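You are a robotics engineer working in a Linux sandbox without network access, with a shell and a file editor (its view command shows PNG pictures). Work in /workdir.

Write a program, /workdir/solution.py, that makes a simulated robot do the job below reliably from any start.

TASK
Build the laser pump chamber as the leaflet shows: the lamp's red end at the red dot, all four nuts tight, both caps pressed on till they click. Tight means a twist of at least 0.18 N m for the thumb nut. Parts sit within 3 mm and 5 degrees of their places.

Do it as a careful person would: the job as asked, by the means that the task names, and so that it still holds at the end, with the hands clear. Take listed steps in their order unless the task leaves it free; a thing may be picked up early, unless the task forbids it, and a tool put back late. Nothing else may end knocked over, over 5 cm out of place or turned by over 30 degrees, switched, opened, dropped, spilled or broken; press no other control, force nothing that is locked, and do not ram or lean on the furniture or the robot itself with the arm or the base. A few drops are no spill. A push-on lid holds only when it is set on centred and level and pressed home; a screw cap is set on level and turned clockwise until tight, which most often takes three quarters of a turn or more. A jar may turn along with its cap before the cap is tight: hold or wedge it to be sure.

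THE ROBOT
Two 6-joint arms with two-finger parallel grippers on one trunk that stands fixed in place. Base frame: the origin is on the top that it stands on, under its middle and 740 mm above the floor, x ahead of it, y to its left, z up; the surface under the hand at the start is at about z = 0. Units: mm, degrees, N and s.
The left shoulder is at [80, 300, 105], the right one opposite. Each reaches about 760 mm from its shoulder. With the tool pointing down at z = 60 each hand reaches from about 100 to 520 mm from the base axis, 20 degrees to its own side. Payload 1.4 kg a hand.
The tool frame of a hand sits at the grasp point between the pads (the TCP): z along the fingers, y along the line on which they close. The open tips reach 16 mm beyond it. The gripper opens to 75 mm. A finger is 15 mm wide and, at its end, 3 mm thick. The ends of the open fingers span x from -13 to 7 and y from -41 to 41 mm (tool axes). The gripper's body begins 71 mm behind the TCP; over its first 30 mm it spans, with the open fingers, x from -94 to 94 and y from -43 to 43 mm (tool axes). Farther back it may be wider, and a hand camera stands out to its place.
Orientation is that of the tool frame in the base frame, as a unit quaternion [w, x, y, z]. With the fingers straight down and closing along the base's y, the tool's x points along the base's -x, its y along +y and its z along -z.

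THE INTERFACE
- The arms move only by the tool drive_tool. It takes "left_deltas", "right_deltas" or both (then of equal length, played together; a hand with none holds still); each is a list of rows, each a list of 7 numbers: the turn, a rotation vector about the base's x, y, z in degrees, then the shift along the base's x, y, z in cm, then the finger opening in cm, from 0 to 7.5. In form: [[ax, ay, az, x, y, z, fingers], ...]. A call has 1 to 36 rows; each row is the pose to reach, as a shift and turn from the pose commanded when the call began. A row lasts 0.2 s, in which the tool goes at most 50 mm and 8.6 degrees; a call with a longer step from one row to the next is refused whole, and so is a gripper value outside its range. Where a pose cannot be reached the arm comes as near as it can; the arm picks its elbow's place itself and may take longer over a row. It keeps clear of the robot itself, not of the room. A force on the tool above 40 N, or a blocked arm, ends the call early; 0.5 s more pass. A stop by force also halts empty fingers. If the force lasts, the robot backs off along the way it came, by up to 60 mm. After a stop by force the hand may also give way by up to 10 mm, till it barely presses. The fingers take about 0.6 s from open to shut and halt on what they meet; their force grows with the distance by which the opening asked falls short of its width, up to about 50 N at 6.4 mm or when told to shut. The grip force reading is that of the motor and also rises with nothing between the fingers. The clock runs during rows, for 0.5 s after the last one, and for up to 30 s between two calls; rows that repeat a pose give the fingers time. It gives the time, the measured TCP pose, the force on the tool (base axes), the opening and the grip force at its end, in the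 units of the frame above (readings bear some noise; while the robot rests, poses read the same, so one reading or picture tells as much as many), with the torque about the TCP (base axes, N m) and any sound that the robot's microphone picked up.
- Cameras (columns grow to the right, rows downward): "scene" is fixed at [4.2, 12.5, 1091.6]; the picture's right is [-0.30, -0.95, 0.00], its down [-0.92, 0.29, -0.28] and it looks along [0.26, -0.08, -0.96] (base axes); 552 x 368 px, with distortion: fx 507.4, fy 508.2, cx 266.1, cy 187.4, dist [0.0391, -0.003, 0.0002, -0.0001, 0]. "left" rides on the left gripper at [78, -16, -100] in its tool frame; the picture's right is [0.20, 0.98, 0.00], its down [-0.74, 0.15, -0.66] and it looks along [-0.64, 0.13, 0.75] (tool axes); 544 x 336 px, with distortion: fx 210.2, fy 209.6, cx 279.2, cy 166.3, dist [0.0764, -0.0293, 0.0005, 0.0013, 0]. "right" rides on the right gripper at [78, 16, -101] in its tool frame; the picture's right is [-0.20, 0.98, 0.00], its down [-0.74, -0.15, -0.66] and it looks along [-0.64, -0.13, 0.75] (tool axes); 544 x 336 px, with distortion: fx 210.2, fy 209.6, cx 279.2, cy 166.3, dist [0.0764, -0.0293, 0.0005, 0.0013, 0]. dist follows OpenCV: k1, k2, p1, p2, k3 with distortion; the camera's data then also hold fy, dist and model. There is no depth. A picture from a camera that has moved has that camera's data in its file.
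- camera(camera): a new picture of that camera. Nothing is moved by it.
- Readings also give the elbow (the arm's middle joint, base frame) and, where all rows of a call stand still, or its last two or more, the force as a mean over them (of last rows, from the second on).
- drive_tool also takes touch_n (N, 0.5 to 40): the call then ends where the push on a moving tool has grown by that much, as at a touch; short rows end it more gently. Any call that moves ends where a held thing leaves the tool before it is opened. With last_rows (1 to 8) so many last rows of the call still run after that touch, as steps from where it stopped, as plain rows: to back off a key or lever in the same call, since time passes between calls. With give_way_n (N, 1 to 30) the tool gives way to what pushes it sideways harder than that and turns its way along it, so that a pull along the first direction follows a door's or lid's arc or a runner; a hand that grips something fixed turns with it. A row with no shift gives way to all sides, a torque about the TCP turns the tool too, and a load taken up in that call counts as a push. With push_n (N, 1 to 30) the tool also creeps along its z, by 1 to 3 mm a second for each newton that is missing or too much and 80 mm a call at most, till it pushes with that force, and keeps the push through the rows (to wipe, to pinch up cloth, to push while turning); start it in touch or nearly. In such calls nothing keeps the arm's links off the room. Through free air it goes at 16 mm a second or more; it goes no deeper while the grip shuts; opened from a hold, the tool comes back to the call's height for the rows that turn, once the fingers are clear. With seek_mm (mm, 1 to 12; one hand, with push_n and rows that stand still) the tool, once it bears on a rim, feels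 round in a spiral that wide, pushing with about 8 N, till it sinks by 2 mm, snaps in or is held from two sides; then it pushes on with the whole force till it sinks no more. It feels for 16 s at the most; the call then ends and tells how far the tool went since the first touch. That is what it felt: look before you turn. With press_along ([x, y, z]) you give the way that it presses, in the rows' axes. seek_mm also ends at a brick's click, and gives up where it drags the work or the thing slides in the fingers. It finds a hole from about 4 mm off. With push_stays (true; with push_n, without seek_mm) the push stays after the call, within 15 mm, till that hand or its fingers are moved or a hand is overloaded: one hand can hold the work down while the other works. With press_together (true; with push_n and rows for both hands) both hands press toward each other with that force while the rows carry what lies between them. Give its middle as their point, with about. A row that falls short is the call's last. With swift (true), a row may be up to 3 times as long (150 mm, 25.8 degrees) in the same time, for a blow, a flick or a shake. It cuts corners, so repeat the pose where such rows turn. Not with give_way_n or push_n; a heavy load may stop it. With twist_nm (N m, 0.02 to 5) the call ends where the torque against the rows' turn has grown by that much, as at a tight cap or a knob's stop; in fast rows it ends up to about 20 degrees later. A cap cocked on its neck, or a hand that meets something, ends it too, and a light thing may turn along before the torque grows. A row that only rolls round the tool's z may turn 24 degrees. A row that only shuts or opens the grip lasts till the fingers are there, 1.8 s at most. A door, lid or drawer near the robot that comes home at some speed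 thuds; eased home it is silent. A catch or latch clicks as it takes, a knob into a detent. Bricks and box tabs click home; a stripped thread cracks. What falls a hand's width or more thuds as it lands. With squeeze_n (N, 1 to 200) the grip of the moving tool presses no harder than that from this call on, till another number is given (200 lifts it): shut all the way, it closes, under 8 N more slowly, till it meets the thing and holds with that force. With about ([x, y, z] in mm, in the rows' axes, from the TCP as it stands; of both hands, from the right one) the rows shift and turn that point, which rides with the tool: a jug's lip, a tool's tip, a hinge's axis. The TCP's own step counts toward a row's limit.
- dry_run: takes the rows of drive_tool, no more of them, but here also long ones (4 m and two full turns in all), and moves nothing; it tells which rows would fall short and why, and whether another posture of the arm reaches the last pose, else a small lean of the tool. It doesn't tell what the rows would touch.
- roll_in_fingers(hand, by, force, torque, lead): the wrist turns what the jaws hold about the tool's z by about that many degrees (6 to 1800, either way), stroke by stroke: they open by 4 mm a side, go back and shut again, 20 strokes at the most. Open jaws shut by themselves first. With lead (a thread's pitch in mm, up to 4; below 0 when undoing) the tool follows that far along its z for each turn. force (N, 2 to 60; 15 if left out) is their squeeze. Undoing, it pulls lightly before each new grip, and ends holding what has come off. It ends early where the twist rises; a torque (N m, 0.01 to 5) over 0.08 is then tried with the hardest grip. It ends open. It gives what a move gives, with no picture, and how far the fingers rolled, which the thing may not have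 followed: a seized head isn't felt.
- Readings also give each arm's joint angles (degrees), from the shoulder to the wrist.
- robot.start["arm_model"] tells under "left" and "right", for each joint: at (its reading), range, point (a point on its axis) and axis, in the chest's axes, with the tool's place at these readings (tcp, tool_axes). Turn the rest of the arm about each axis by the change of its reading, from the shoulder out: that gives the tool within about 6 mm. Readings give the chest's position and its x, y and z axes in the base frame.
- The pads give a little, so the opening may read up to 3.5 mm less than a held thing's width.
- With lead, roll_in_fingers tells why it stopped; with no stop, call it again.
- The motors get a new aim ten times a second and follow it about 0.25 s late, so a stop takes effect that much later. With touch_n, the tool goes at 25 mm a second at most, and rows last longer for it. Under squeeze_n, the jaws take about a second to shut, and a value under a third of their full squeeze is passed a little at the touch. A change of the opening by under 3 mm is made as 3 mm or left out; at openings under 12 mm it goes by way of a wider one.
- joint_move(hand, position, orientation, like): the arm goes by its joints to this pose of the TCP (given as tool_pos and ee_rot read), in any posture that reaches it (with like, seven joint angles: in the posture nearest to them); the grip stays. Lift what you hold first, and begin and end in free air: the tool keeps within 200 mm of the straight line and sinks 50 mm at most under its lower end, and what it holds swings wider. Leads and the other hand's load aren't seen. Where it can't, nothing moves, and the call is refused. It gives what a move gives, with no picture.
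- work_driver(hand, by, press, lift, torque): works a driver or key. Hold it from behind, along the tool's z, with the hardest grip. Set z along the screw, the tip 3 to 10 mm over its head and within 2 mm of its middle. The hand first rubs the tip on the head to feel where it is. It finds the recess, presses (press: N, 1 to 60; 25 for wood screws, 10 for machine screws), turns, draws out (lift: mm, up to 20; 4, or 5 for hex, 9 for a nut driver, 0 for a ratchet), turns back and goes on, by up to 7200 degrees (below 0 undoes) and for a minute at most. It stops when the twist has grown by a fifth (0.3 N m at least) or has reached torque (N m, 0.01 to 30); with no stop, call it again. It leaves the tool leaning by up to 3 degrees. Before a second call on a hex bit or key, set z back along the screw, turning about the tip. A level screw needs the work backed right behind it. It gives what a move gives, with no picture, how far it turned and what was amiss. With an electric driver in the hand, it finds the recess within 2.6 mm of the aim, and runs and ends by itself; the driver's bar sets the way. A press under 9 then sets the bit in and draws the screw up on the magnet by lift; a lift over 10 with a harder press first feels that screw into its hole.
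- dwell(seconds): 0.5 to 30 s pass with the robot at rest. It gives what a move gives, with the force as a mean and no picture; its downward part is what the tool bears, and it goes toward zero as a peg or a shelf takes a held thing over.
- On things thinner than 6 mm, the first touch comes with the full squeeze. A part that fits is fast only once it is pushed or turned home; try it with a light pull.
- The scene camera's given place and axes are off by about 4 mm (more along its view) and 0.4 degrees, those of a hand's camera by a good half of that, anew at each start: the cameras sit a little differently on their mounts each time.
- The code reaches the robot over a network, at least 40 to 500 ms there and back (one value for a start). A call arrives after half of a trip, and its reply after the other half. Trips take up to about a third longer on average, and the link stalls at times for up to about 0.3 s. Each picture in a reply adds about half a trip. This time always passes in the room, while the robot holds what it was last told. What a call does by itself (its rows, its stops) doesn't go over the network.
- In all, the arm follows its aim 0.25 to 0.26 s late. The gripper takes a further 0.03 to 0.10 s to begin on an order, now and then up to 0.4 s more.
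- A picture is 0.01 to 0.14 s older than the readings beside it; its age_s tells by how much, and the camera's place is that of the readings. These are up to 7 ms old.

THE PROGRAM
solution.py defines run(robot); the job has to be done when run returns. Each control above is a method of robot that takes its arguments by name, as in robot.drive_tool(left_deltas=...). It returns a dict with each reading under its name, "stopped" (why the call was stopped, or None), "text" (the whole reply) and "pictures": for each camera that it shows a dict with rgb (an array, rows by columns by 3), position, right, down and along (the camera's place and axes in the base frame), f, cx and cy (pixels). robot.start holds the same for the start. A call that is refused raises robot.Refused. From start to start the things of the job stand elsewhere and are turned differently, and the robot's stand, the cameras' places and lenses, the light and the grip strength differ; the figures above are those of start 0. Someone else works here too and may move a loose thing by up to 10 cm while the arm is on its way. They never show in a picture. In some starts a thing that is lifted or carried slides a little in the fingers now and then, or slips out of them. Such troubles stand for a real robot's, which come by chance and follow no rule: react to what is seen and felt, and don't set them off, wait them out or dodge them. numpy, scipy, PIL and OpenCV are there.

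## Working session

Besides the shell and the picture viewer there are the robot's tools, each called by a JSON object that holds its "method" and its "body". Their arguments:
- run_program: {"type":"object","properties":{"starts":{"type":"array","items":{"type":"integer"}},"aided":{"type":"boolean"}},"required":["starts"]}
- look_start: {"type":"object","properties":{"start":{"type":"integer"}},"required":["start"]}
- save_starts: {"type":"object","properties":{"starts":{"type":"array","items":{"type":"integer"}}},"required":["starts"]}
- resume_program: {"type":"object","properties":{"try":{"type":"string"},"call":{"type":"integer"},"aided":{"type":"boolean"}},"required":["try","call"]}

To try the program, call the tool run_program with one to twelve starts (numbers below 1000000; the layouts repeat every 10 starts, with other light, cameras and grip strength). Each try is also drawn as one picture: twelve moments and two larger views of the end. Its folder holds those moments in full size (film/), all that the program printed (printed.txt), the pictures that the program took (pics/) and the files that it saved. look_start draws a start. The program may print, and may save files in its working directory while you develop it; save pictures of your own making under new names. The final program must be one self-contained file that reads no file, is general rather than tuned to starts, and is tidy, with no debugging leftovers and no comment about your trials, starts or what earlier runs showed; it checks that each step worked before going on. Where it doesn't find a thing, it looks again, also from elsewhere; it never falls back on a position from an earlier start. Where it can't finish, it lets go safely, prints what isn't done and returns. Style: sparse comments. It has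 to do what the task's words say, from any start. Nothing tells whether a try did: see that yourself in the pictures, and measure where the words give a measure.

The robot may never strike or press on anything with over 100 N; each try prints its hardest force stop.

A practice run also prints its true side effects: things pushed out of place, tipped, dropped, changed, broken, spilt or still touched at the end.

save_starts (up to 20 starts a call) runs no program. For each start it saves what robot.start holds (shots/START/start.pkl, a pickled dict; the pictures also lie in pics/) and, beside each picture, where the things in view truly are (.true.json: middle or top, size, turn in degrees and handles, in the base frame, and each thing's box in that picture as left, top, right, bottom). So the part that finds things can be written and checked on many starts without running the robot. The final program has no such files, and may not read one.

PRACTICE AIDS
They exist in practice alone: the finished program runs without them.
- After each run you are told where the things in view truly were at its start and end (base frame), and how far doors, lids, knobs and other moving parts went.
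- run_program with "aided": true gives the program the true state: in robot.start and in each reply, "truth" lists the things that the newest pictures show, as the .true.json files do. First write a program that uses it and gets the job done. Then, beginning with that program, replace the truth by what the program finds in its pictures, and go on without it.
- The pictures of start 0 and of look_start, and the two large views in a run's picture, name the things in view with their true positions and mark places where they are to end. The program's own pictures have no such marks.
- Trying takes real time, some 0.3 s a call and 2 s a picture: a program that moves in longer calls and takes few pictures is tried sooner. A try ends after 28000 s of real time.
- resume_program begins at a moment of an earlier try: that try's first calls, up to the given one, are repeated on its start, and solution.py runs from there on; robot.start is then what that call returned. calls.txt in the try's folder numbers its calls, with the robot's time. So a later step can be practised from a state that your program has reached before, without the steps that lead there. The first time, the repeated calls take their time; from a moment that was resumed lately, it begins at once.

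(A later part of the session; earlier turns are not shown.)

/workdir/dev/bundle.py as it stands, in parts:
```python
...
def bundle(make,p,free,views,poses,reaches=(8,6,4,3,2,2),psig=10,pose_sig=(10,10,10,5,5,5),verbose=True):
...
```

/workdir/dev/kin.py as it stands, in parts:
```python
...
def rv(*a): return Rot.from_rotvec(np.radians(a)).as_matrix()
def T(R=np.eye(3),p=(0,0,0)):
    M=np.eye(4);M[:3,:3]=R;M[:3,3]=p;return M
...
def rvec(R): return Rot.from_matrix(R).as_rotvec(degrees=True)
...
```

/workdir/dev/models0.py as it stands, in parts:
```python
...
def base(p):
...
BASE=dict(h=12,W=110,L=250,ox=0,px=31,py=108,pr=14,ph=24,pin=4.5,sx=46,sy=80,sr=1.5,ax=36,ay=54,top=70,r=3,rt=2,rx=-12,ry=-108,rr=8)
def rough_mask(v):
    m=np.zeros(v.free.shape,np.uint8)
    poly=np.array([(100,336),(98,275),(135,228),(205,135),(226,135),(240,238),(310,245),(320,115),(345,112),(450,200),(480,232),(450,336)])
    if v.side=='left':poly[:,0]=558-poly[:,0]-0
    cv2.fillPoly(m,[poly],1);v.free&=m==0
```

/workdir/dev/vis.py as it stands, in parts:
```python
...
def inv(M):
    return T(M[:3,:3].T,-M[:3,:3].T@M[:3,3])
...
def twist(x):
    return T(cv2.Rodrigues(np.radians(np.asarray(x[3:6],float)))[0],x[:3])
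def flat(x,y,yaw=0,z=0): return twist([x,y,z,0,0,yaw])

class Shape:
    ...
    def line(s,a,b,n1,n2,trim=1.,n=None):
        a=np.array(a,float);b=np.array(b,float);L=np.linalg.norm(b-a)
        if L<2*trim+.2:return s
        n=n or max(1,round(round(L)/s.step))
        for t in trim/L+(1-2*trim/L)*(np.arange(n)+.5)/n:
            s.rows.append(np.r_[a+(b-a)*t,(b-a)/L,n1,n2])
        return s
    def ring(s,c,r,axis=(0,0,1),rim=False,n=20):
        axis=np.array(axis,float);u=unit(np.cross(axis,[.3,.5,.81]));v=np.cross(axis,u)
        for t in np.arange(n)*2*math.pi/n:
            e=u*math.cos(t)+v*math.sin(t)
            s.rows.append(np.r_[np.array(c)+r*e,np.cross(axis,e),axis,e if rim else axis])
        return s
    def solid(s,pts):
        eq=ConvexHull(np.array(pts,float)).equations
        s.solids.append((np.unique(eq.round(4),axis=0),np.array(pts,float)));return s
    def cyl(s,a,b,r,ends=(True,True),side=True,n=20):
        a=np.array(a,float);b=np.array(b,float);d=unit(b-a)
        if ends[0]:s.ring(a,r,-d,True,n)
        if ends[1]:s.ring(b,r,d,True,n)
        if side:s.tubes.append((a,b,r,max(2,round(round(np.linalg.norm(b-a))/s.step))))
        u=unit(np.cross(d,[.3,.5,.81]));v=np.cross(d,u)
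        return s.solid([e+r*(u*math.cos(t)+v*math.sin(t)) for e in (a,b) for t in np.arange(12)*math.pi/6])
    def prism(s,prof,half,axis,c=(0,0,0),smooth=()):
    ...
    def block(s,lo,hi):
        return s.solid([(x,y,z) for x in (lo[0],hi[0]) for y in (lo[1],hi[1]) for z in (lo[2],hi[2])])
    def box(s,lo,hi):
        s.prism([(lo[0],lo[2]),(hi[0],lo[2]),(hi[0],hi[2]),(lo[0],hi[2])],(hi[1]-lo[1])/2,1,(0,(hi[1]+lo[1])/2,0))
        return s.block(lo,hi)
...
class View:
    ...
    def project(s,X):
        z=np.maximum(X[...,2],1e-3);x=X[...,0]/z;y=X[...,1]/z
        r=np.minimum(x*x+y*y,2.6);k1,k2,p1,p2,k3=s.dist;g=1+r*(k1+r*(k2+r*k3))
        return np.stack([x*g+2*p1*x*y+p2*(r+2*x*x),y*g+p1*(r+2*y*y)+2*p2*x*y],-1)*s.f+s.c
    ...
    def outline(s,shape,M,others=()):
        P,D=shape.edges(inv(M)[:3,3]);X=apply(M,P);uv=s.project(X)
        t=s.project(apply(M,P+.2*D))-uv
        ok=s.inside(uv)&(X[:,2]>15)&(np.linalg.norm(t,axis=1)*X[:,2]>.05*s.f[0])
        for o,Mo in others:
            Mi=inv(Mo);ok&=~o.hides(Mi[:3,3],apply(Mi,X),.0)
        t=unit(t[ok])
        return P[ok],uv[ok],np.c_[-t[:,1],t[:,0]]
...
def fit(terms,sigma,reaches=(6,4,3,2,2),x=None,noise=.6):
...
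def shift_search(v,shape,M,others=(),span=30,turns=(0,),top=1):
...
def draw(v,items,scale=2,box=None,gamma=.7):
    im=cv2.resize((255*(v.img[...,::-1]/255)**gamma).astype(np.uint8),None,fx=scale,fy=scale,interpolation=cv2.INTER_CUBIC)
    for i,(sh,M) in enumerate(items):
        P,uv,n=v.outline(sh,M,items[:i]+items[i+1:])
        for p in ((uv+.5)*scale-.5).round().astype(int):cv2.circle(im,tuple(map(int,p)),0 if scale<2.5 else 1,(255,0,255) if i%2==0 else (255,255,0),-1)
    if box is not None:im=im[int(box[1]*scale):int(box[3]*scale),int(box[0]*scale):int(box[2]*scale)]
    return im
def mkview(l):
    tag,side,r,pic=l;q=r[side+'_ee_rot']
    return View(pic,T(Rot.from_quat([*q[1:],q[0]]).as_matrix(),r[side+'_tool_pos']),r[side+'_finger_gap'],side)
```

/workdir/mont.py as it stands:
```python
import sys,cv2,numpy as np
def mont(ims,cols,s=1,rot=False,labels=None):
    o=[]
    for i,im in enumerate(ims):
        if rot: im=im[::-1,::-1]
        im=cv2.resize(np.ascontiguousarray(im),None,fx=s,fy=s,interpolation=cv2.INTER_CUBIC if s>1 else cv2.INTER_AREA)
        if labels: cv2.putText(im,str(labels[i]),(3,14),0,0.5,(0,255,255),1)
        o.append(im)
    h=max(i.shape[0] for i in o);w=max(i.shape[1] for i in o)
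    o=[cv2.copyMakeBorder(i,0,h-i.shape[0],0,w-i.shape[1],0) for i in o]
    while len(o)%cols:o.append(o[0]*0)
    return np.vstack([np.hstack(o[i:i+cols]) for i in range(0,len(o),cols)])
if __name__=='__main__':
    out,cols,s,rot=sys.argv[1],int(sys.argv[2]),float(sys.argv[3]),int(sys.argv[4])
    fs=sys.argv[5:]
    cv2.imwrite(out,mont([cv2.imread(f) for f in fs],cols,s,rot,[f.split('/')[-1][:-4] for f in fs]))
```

View /workdir/v/a.png

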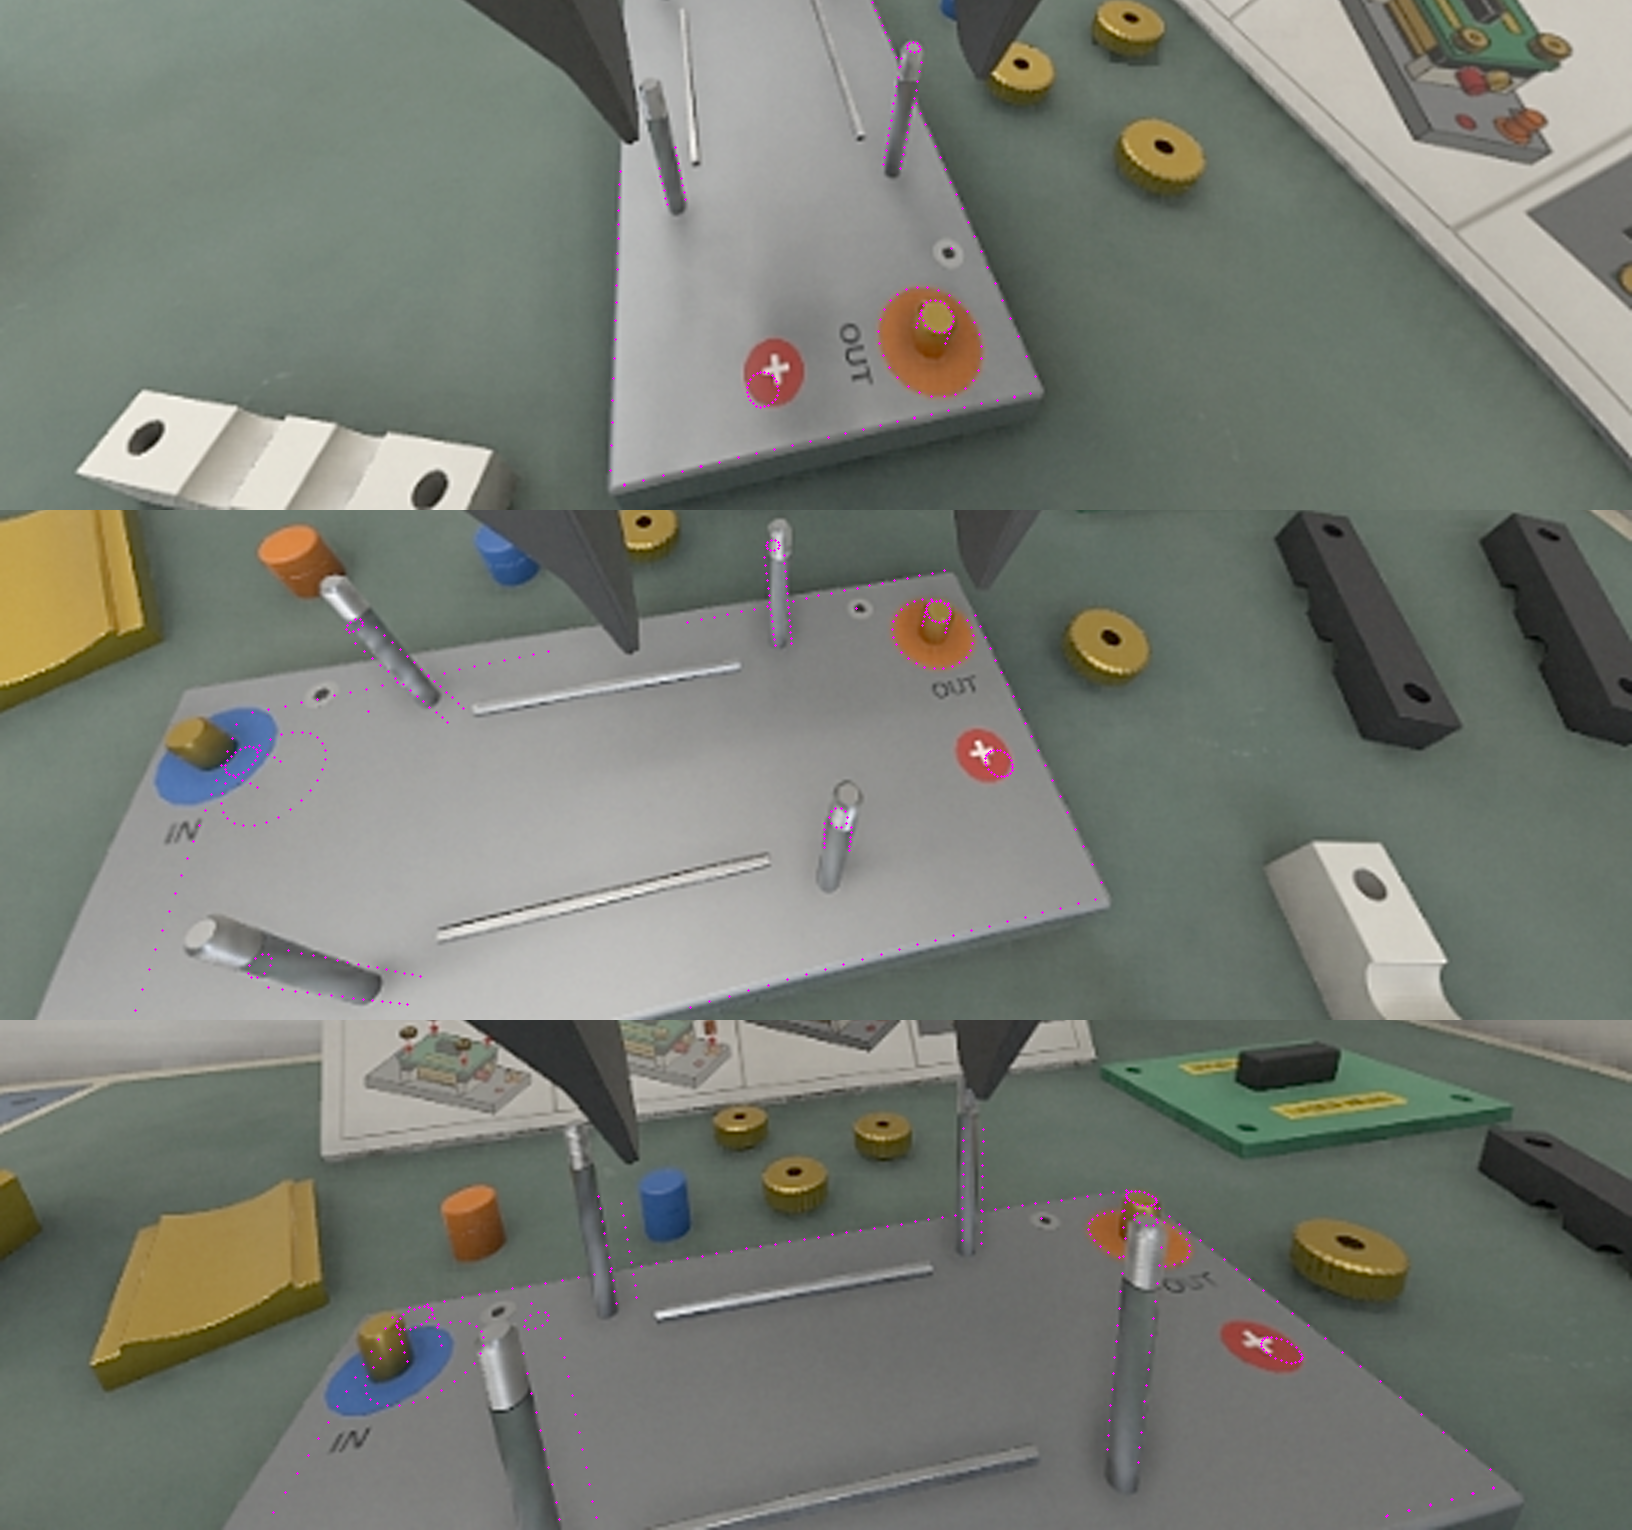

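```bash
cd /workdir; cat > /tmp/t.py <<'E'
import sys;sys.path.insert(0,'/workdir/dev');sys.path.insert(0,'/workdir')
from models0 import *
from bundle import *
import pickle
from mont import mont
log=pickle.load(open('runs/004_start18/log.pkl','rb'));res=pickle.load(open('/tmp/res.pkl','rb'))
V={i:mkview(log[i]) for i in res}
for v in V.values():rough_mask(v)
p=dict(BASE,h=14,W=109,L=248,px=30.3,py=107,ph=28,pin=4,sx=45.5,sy=83,sr=1.5,top=74,rx=-13,ry=-107,rr=8)
sh=base(p);B=flat(337,-4);rng=np.random.default_rng(0)
for i,v in V.items():
    e=dict(right=[2,-3,-3,-2.4,-1.6,.6],left=[6,-4,-6,1.5,-1.5,2.2])[v.side];best=[]
    for k in range(14):
        x=np.array(e)+rng.normal(size=6)*[3,3,3,.7,.7,.7]*(k>0)
        tool=T(rv(*x[3:])@v.tool[:3,:3],v.tool[:3,3]+x[:3]);M1=inv(tool@inv(v.tool)@v.read)@B
        f=lambda x,M1=M1:M1@twist(x)
        x,q=fit([(v,sh,f,())],[5,5,5,2,2,2],(12,10,8,6,4,3,2));best.append((q['good'],f(x)))
    g,M=max(best,key=lambda b:b[0]);res[i]=M
free=[k for k in p if k not in('ax','ay','h')]
p,poses=bundle(base,p,free,list(V.values()),[res[i] for i in V],(4,3,2,2));sh=base(p)
res=dict(zip(V,poses))
for i,v in V.items():
    M=res[i];x,q=fit([(v,sh,lambda x:M@twist(x),())],[5,5,5,2,2,2],(2,))
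    tool=B@inv(M)@inv(v.read)@v.tool
    print(i,round(q['good'],2),np.round(v.tool[:3,3]),np.round(tool[:3,3]-v.tool[:3,3],1),np.round(rvec(tool[:3,:3]@v.tool[:3,:3].T),1))
cv2.imwrite('v/a.png',mont([draw(V[i],[(sh,res[i])],3,(0,0,544,170)) for i in (7,10,11)],1,1,True))
pickle.dump(res,open('/tmp/res2.pkl','wb'))
E
time python3 /tmp/t.py
```

```text
W=108.14(0.06) L=247.15(0.11) ox=-0.44(0.03) px=29.88(0.04) py=106.90(0.04) pr=13.81(0.02) ph=27.91(0.04) pin=3.89(0.02) sx=44.60(0.09) sy=81.94(0.05) sr=1.28(0.04) top=73.14(0.07) r=2.94(0.01) rt=1.90(0.01) rx=-13.07(0.04) ry=-106.86(0.06) rr=7.86(0.02) | good 0.758 rms 0.164
1 0.77 [371. -61. 115.] [ 4.7 -1.5 -4.3] [-2.2 -1.4  0.6]
2 0.77 [370.  -0. 116.] [ 4.8 -1.5 -4.5] [-2.3 -1.6  0.5]
3 0.77 [389.   1. 151.] [ 2.9  0.2 -4.4] [-2.2 -1.4  0.6]
4 0.75 [352.  39. 113.] [ 3.7 -1.7 -5.4] [-2.3 -1.8  0.2]
5 0.82 [349.   2. 113.] [ 1.8 -1.1 -4.7] [-2.2 -1.6  0.8]
6 0.82 [338. -20. 106.] [ 2.8 -4.3 -3.6] [-2.1 -1.3  0.7]
7 0.78 [333. -80. 112.] [ 1.2 -4.1 -2.9] [-2.3 -1.3  0.9]
8 0.76 [336. -39. 110.] [ 7.  -2.5 -5.8] [-2.4 -1.5  1.1]
9 0.8 [335. -22. 105.] [ 8.3 -4.5 -6. ] [-2.5 -1.7  0.9]
10 0.79 [335. -53. 107.] [ 5.7 -1.7 -5.1] [-2.1 -1.6  1. ]
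11 0.72 [330.  -1. 103.] [ 4.3 -1.8 -3.9] [-2.2 -1.9  0.3]
12 0.81 [334. -53. 107.] [ 0.9 -5.5 -4.9] [-2.3 -1.1  0.3]
13 0.73 [334. -99. 126.] [ 1.  -2.2 -3.7] [-2.1 -1.4  0.4]
44 0.79 [372.  59. 115.] [ 9.1 -3.5 -6.6] [ 1.  -1.4  2.3]
45 0.75 [371.   1. 116.] [ 9.2 -4.3 -6.5] [ 0.8 -1.6  2.3]
46 0.82 [389.  -0. 151.] [ 7.9 -5.1 -6. ] [ 0.5 -1.5  2.1]
47 0.74 [352. -39. 111.] [ 8.8 -4.9 -7. ] [ 0.5 -1.6  2.5]
48 0.74 [348.  -1. 114.] [ 7.1 -7.2 -7. ] [ 1.  -1.5  2.2]
49 0.71 [337.  20. 106.] [ 6.9 -7.1 -7.3] [ 1.3 -1.4  2.3]
50 0.7 [333.  79. 111.] [ 6.  -7.7 -6.8] [ 1.5 -0.9  2.2]
51 0.84 [334.  41. 110.] [ 8.4 -2.5 -8.2] [ 1.7 -1.5  2. ]
52 0.88 [336.  22. 104.] [ 8.7  0.2 -8.3] [ 1.8 -1.4  2.1]
53 0.76 [334.  52. 107.] [ 9.6 -3.5 -7.9] [ 1.4 -1.7  2.2]
54 0.73 [331.   0. 102.] [ 8.7 -3.5 -4.9] [ 0.1 -1.9  2.3]
55 0.67 [334.  54. 108.] [ 5.4 -6.2 -6.8] [ 1.5 -0.   2.4]
56 0.64 [334. 100. 126.] [ 7.3 -7.2 -6.7] [ 0.7 -1.   2.3]
real	0m12.865s
user	0m13.287s
sys	0m0.334s
```

View /workdir/v/a.png

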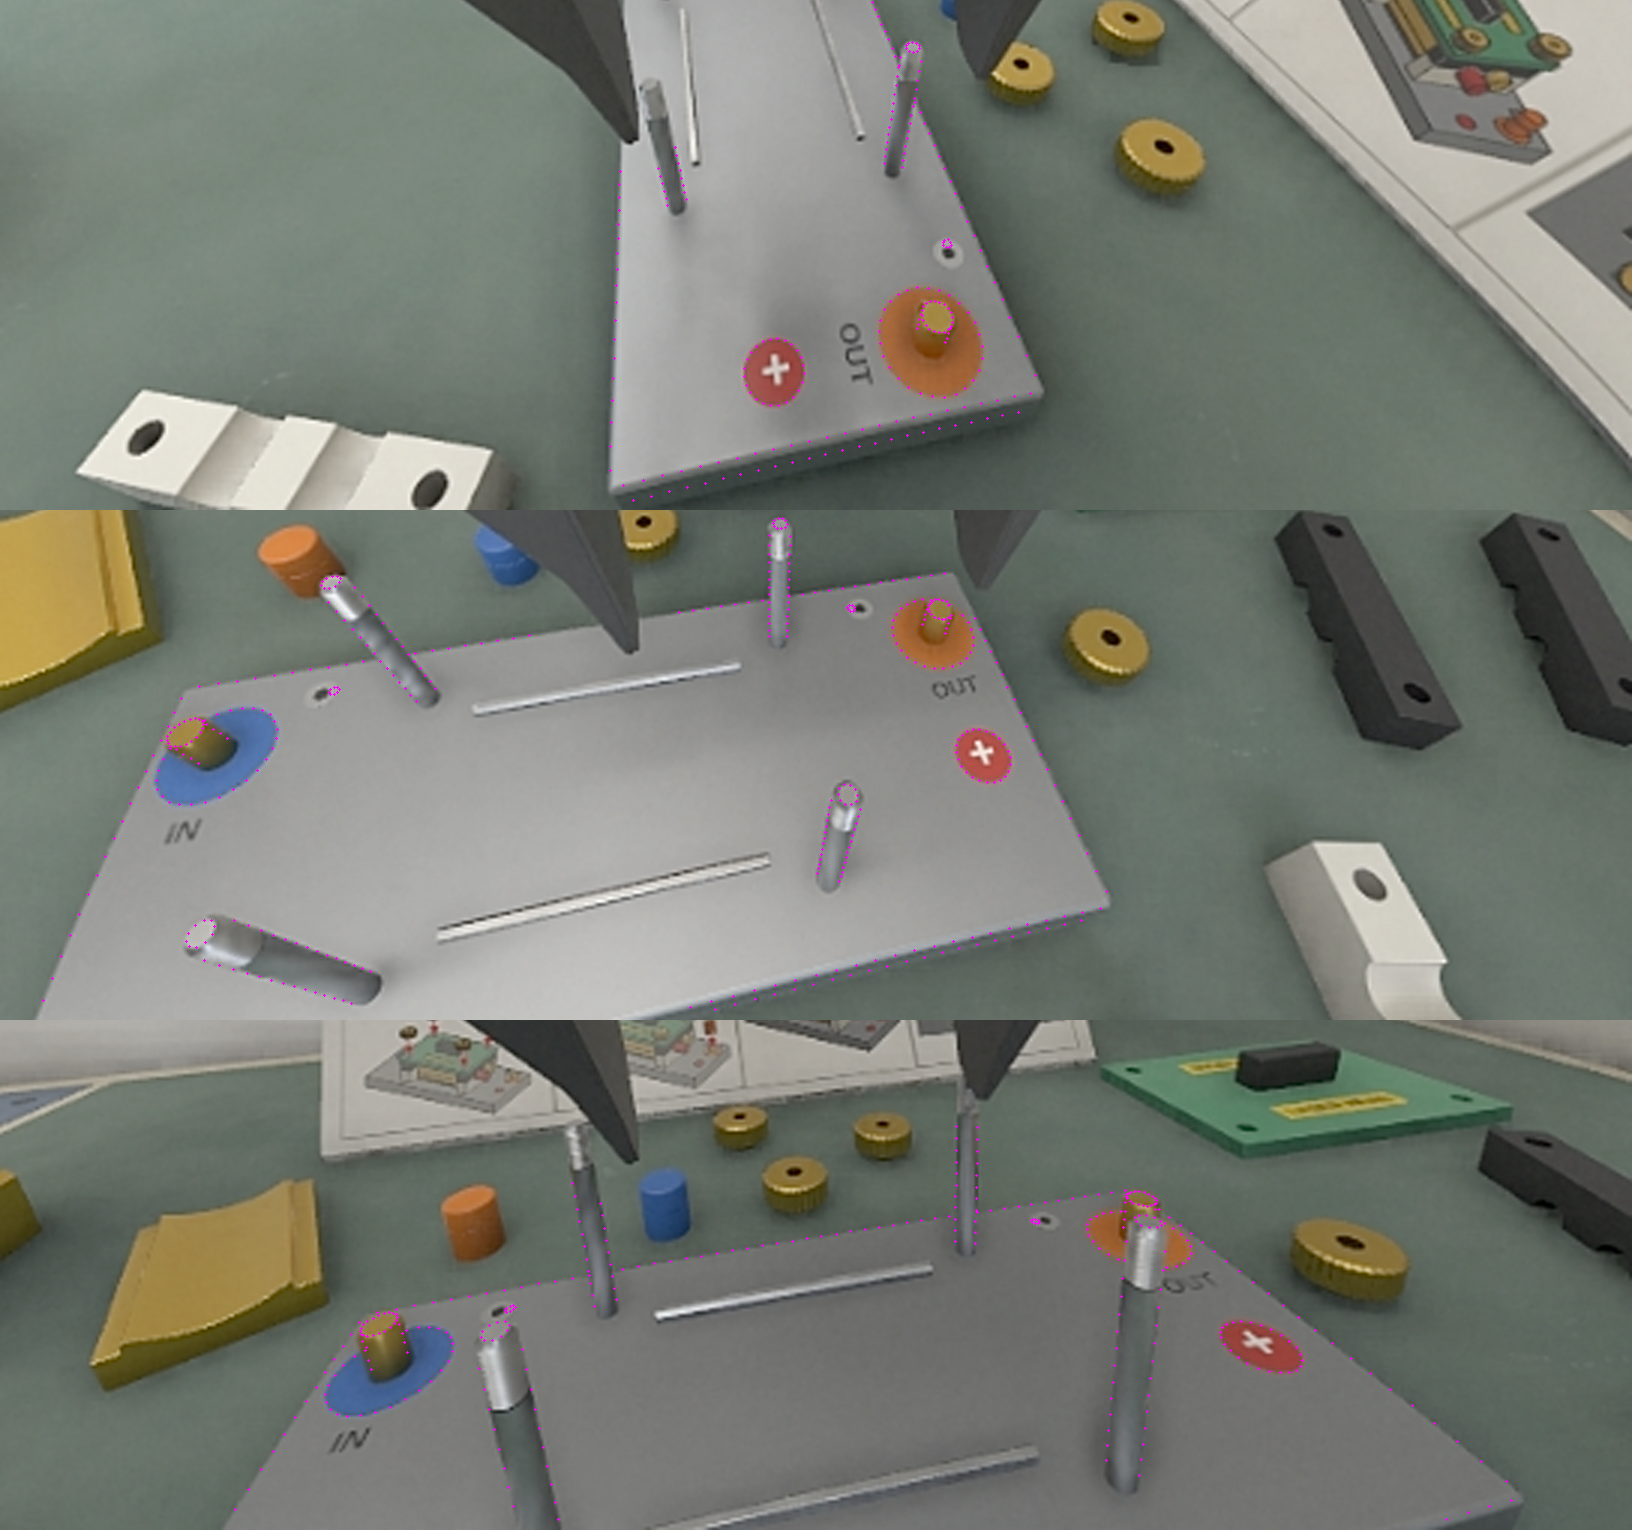

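```bash
cd /workdir; cat > /tmp/t.py <<'E'
import sys;sys.path.insert(0,'/workdir/dev');sys.path.insert(0,'/workdir')
from models0 import *
from bundle import *
import models0
import pickle
from mont import mont
log=pickle.load(open('runs/004_start18/log.pkl','rb'));res=pickle.load(open('/tmp/res2.pkl','rb'))
V={i:mkview(log[i]) for i in res}
for v in V.values():rough_mask(v)
def base(p):
    s=Shape(4);h=0
    lo,hi=(-p['W']/2+p['ox'],-p['L']/2,-p['h']),(p['W']/2+p['ox'],p['L']/2,0)
    for e in (-1,1):
        for z,n in ((p['ez'],Z),(-p['h'],None)):
            x=p['ox']+e*p['W']/2;y=e*p['L']/2
            s.line((x,lo[1],z),(x,hi[1],z),(e,0,0),n or (e,0,0),n=50);s.line((lo[0],y,z),(hi[0],y,z),(0,e,0),n or (0,e,0),n=24)
    s.block(lo,(hi[0],hi[1],p['ez']))
    for e in (-1,1):
        s.ring((p['px'],e*p['py'],h),p['pr'],n=28)
        s.cyl((p['px'],e*p['py'],h),(p['px'],e*p['py'],p['ph']),p['pin'],(False,True),side=False);s.tubes.append((np.array((p['px'],e*p['py'],h+1)),np.array((p['px'],e*p['py'],p['ph']-1)),p['pin'],4))
        s.ring((p['sx'],e*p['sy'],h),p['sr'],n=8)
        for f in (-1,1):
            a=np.array([f*p['ax'],e*p['ay'],0])
            s.cyl(a+[0,0,h],a+[0,0,p['top']],p['r'],(False,False),side=False)
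            s.tubes.append((a+[0,0,h+1],a+[0,0,p['top']-3],p['r'],14))
            s.ring(a+[0,0,p['top']],p['rt'],rim=True,n=10)
        s.box((e*p['lx']-p['lw'],-p['ll'],0),(e*p['lx']+p['lw'],p['ll'],p['lh']))
    s.ring((p['rx'],p['ry'],h),p['rr'],n=24)
    return s
p=dict(h=20,ez=-.3,W=109.5,L=249.5,ox=0,px=30.2,py=108,ph=14,pr=14,pin=4,sx=45,sy=85,sr=1.5,top=60,rx=-13,ry=-108,rr=8,ax=36.2,ay=54.8,r=3,rt=2,lx=29,lw=1,ll=34.9,lh=2.2)
free=[k for k in p if k not in('py',)]
poses=[]
for i in V:
    M=res[i]@flat(0,0,0,14);M[:3,3]*=1.0103;poses.append(M)
for it in range(2):p,poses=bundle(base,p,free,list(V.values()),poses,(5,4,3,2,2))
sh=base(p);B=flat(337,-4,0,20)
res=dict(zip(V,poses))
for i,v in V.items():
    M=res[i];tool=B@inv(M)@inv(v.read)@v.tool
    if i%4==0:print(i,np.round(v.tool[:3,3]),np.round(tool[:3,3]-v.tool[:3,3],1),np.round(rvec(tool[:3,:3]@v.tool[:3,:3].T),1))
cv2.imwrite('v/a.png',mont([draw(V[i],[(sh,res[i])],4,(100,0,500,140)) for i in (7,11)],1,1,True))
pickle.dump(res,open('/tmp/res3.pkl','wb'))
E
time python3 /tmp/t.py
```

```text
h=20.39(0.28) ez=-1.25(0.05) W=110.05(0.05) L=251.33(0.07) ox=0.06(0.03) px=30.21(0.03) ph=13.89(0.04) pr=13.97(0.01) pin=3.93(0.02) sx=44.43(0.04) sy=85.83(0.04) sr=1.67(0.02) top=59.65(0.05) rx=-13.22(0.04) ry=-107.87(0.04) rr=7.94(0.02) ax=36.40(0.02) ay=54.52(0.02) r=2.96(0.01) rt=1.91(0.01) lx=29.29(0.01) lw=0.82(0.01) ll=34.74(4.00) lh=0.43(0.05) | good 0.79 rms 0.168
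h=20.39(0.28) ez=-1.26(0.05) W=110.06(0.05) L=251.34(0.07) ox=0.06(0.03) px=30.21(0.03) ph=13.89(0.04) pr=13.97(0.01) pin=3.93(0.02) sx=44.43(0.04) sy=85.83(0.04) sr=1.67(0.02) top=59.65(0.05) rx=-13.21(0.04) ry=-107.87(0.04) rr=7.94(0.02) ax=36.39(0.02) ay=54.52(0.02) r=2.96(0.01) rt=1.92(0.01) lx=29.29(0.01) lw=0.82(0.01) ll=34.71(4.00) lh=0.43(0.05) | good 0.791 rms 0.168
4 [352.  39. 113.] [ 2.8 -1.4  2.2] [-2.3 -1.7  0.3]
8 [336. -39. 110.] [ 6.3 -2.3  2.1] [-2.3 -1.7  1.1]
12 [334. -53. 107.] [ 0.4 -7.2  2.2] [-2.3 -1.4  0.3]
44 [372.  59. 115.] [ 8.5 -3.2  1.3] [ 1.  -1.5  2.3]
48 [348.  -1. 114.] [ 6.4 -6.8  0.7] [ 1.  -1.6  2.2]
52 [336.  22. 104.] [ 8.3 -0.5 -1.1] [ 1.9 -1.9  2.3]
56 [334. 100. 126.] [ 5.8 -4.7  2.1] [ 0.9 -0.9  2.4]
real	0m14.778s
user	0m16.298s
sys	0m0.128s
```

View /workdir/v/a.png

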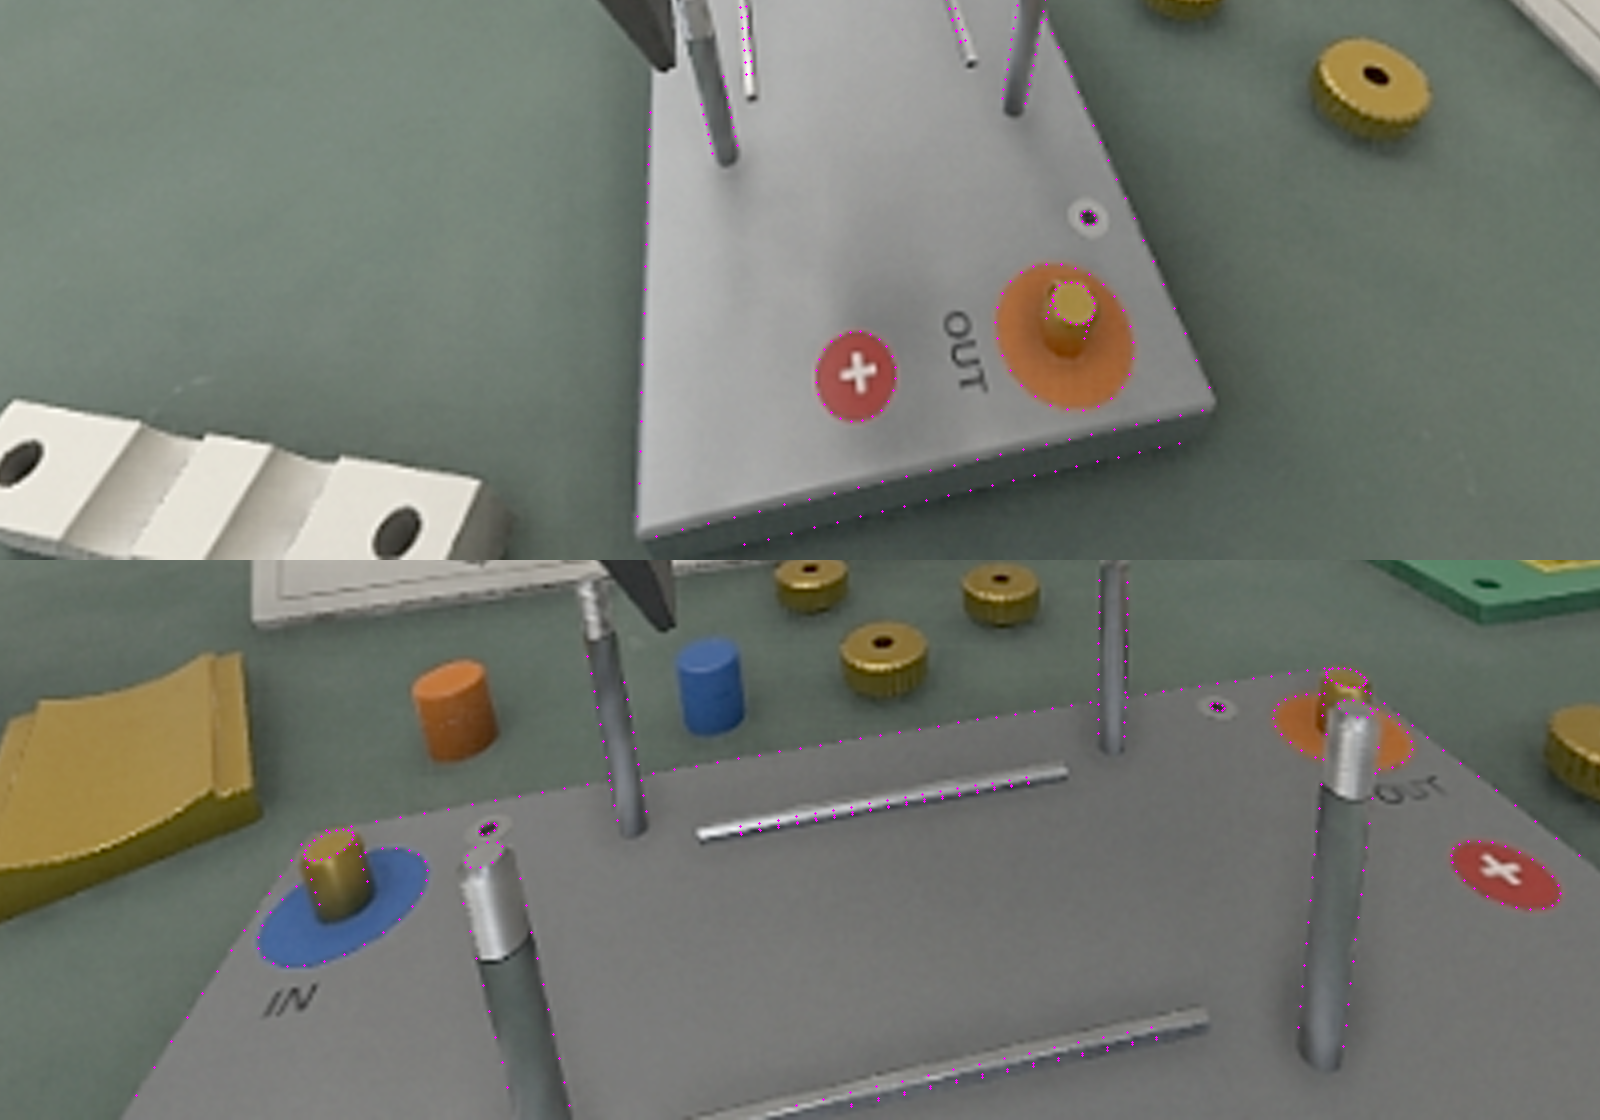

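```bash
cd /workdir; cat > dev/models1.py <<'E'
from vis import *
from models0 import rough_mask
Z=(0,0,1)
def bar(p,up):
    s=Shape(2.5);H=p['H'];prof=[];sm=[]
    def notch(c,z,sg):
        d=p['nz'];a=math.acos(d/p['nr']);out=[]
        for t in np.linspace(-a,a,7):out.append((c+p['nr']*math.sin(t),z+sg*(d-p['nr']*math.cos(t))))
        return out
    if up:
        prof=[(-46,0),(46,0),(46,H)]+notch(p['nx'],H,1)[::-1]+notch(-p['nx'],H,1)[::-1]+[(-46,H)];sm=[4,5,6,7,8,11,12,13,14,15]
        s.block((-46,-9,0),(46,9,H-7))
        for a,b in ((-46,-20),(-6,6),(20,46)):s.block((a,-9,0),(b,9,H))
    else:
        prof=[(-46,0)]+notch(-p['nx'],0,-1)+notch(p['nx'],0,-1)+[(46,0),(46,H),(-46,H)];sm=[2,3,4,5,6,9,10,11,12,13]
        s.block((-46,-9,7),(46,9,H))
        for a,b in ((-46,-20),(-6,6),(20,46)):s.block((a,-9,0),(b,9,H))
    s.prism(prof,p['w'],1,smooth=sm)
    for e in (-1,1):s.ring((e*p['hx'],0,H),p['hr'],n=14)
    return s
def cover(p):
    s=Shape(3);s.box((-48,-66,0),(48,66,p['t']));s.box((-p['hw'],-p['hl'],p['t']),(p['hw'],p['hl'],p['H']))
    for e in (-1,1):
        for f in (-1,1):s.ring((e*p['ax'],f*p['ay'],p['t']),p['hr'],n=14)
        c=[(e*p['l0'],-p['ll']),(e*p['l1'],-p['ll']),(e*p['l1'],p['ll']),(e*p['l0'],p['ll'])]
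        for i in range(4):s.line((*c[i-1],p['t']),(*c[i],p['t']),Z,Z,n=(4,18)[i%2])
    return s
def nut(p):
    s=Shape(2);s.cyl((0,0,p['z0']),(0,0,15),p['r'],n=30);s.ring((0,0,15),p['hr'],n=12);return s
def cap(p):
    s=Shape(2);s.cyl((0,0,0),(0,0,p['H']),p['r'],n=30);return s
def flatr(p):
    s=Shape(3);W,a,b,h,H,lo=27,p['a'],p['b'],p['h'],p['H'],p['lo']
    arc=[(b*t,lo+(H-lo)*t*t) for t in np.linspace(1,-1,7)]
    s.prism([(-W,0),(W,0),(W,h),(a,h)]+arc+[(-a,h),(-W,h)],44,1,smooth=(5,6,7,8,9));s.block((-W,-44,0),(W,44,lo))
    for e in (-1,1):
        s.solid([(e*x,y,z) for x,z in((0,0),(0,lo),(b,H-.5),(a,0)) for y in (-44,44)]);s.block((min(e*a,e*W),-44,0),(max(e*a,e*W),44,h))
    return s
def arch(p):
    s=Shape(3);W,H,c,cz,i,t,k=27,p['H'],p['c'],p['cz'],p['i'],p['t'],p['k']
    s.prism([(-W,0),(-i,0),(-i,t-k),(-i+k*.3,t-k*.3),(-i+k,t),(i-k,t),(i-k*.3,t-k*.3),(i,t-k),(i,0),(W,0),(W,H-cz),(W-c,H),(c-W,H),(-W,H-cz)],44,1,smooth=(2,3,4,5,6,7))
    s.solid([(e*x,y,z) for e in(-1,1) for x,z in((W,t),(W,H-cz),(W-c,H)) for y in (-44,44)])
    for e in (-1,1):s.block((min(e*i,e*W),-44,0),(max(e*i,e*W),44,t))
    return s
def tube(p):
    s=Shape(2.5)
    for e in (-1,1):
        s.cyl((0,e*p['a'],0),(0,e*p['L'],0),p['R']);s.cyl((0,e*p['b'],0),(0,e*p['a'],0),p['r'],(True,False))
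    s.cyl((0,-p['b'],0),(0,p['b'],0),p['g'],(False,False));return s
E
cat > /tmp/t.py <<'E'
import sys;sys.path.insert(0,'/workdir/dev');sys.path.insert(0,'/workdir')
from models1 import *
from bundle import *
import pickle
from mont import mont
log=pickle.load(open('runs/004_start18/log.pkl','rb'))
rng=np.random.default_rng(0);ims=[]
def do(name,make,p,B,I,fixed=(),show=2):
    sh=make(p);Vs=[];Ps=[];gs=[]
    for i in I:
        v=mkview(log[i]);rough_mask(v)
        e=np.array(dict(right=[3,-3,2,-2.3,-1.5,.7],left=[7,-4,1,1.2,-1.5,2.2])[v.side])
        tool=T(rv(*e[3:])@v.tool[:3,:3],v.tool[:3,3]+e[:3]);M=inv(tool@inv(v.tool)@v.read)@B;best=[]
        for k in range(4):
          for sc,M1 in shift_search(v,sh,M@twist(rng.normal(size=6)*[2,2,2,1,1,1]*(k>0)),span=18):
            f=lambda x,M1=M1:M1@twist(x)
            x,q=fit([(v,sh,f,())],[3,3,3,1,1,1.5],(6,4,3,2));best.append((q['good'],f(x)))
        if best:
            g,M=max(best,key=lambda b:b[0]);Vs.append(v);Ps.append(M);gs.append(round(g,2))
    print(name,gs)
    p,Ps=bundle(make,p,[k for k in p if k not in fixed],Vs,Ps,(4,3,3,2,2,2),psig=2,pose_sig=(3,3,3,.3,.3,.5));sh=make(p)
    for v,M in list(zip(Vs,Ps))[:show]:
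        c=v.project(M[:3,3]);w=min(90,max(30,np.abs(v.outline(sh,M)[1]-c).max()+5));c=np.clip(c,[w,w*.6],[544-w,336-w])
        ims.append(cv2.resize(draw(v,[(sh,M)],270/w,(c[0]-w,c[1]-w*.6,c[0]+w,c[1]+w*.6)),(540,324)))
do('saddle',lambda p:bar(p,True),dict(H=24,nz=0,nr=7,nx=13,w=9,hx=36,hr=3.75),flat(235,-182,-11),[17,16,15,18,19],show=1)
do('clamp',lambda p:bar(p,False),dict(H=18,nz=0,nr=7,nx=13,w=9,hx=36,hr=3.75),flat(335,-345,-32),[26,22,24,20,21,23],show=1)
do('cover',cover,dict(t=8,H=26,hw=7,hl=22,ax=36,ay=54,hr=3.75,l0=22,l1=36,ll=32),flat(471,-267,0),[28,26,25,27,38,22],show=1)
do('nut',nut,dict(z0=4,r=13,hr=3),flat(353,-170),[32,33,29,30,31,24,17],show=1)
do('cap',cap,dict(H=22,r=9),flat(442,112),[67,63,73,74,75,76,52],show=1,fixed=('r',))
do('flat',flatr,dict(a=21,b=21,h=10,H=14,lo=7),flat(449,198,-62),[67,66,63,64,65,11])
do('arch',arch,dict(H=30,c=5,cz=4,i=22,t=23,k=9),flat(461,327,-85),[72,67,68,69,70,71,61],show=1)
do('rod',tube,dict(a=66,L=76,R=8.5,b=42,r=6.5,g=4),flat(339,270,-14,20),[61,58,59,60,62],fixed=('L',))
do('lamp',tube,dict(a=66,L=86,R=8.5,b=42,r=6.5,g=4),flat(292,281,-14,20),[59,62,58,60,61],fixed=('L',))
cv2.imwrite('v/a.png',mont(ims,3,1,True))
E
time python3 /tmp/t.py
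```

```text
saddle [np.float64(0.84), np.float64(0.84), np.float64(0.9), np.float64(0.84), np.float64(0.87)]
H=23.68(0.09) nz=-0.23(0.10) nr=6.46(0.03) nx=12.99(0.03) w=8.95(0.02) hx=35.98(0.05) hr=3.53(0.03) | good 0.934 rms 0.103
clamp [np.float64(0.81), np.float64(0.74), np.float64(0.71), np.float64(0.58), np.float64(0.09)]
H=17.61(0.08) nz=-0.12(0.32) nr=6.52(0.19) nx=13.11(0.14) w=8.97(0.03) hx=36.06(0.07) hr=3.45(0.04) | good 0.712 rms 0.114
cover [np.float64(0.58), np.float64(0.61), np.float64(0.59), np.float64(0.63), np.float64(0.76), np.float64(0.63)]
t=7.52(0.07) H=24.95(0.09) hw=6.49(0.03) hl=21.53(0.05) ax=36.08(0.04) ay=54.14(0.04) hr=3.72(0.03) l0=22.00(0.07) l1=34.19(0.07) ll=30.19(0.02) | good 0.861 rms 0.131
nut [np.float64(0.74), np.float64(0.62), np.float64(0.72), np.float64(0.67), np.float64(0.65), np.float64(0.71), np.float64(0.63)]
z0=4.33(0.11) r=12.81(0.04) hr=3.24(0.06) | good 0.698 rms 0.208
cap [np.float64(0.78), np.float64(0.87), np.float64(0.87), np.float64(0.89), np.float64(0.83), np.float64(0.82)]
H=21.75(0.11) | good 0.865 rms 0.142
flat [np.float64(0.51), np.float64(0.79), np.float64(0.79), np.float64(0.67), np.float64(0.57), np.float64(0.54)]
a=19.95(0.32) b=20.70(0.04) h=10.06(0.08) H=14.21(0.08) lo=8.68(0.14) | good 0.694 rms 0.164
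arch [np.float64(0.45), np.float64(0.55), np.float64(0.59), np.float64(0.57), np.float64(0.6), np.float64(0.72), np.float64(0.56)]
H=30.38(0.07) c=3.42(0.02) cz=3.67(0.05) i=21.33(0.05) t=24.20(0.09) k=10.11(0.19) | good 0.811 rms 0.139
rod [np.float64(0.56), np.float64(0.59), np.float64(0.58), np.float64(0.7), np.float64(0.61)]
a=64.62(0.08) R=8.45(0.05) b=42.70(0.07) r=5.93(0.03) g=3.29(0.02) | good 0.72 rms 0.185
lamp [np.float64(0.41), np.float64(0.49), np.float64(0.51), np.float64(0.57), np.float64(0.47)]
a=63.88(0.12) R=8.12(0.04) b=42.24(0.08) r=5.73(0.03) g=4.90(0.02) | good 0.64 rms 0.196
real	0m17.293s
user	0m18.965s
sys	0m0.596s
```

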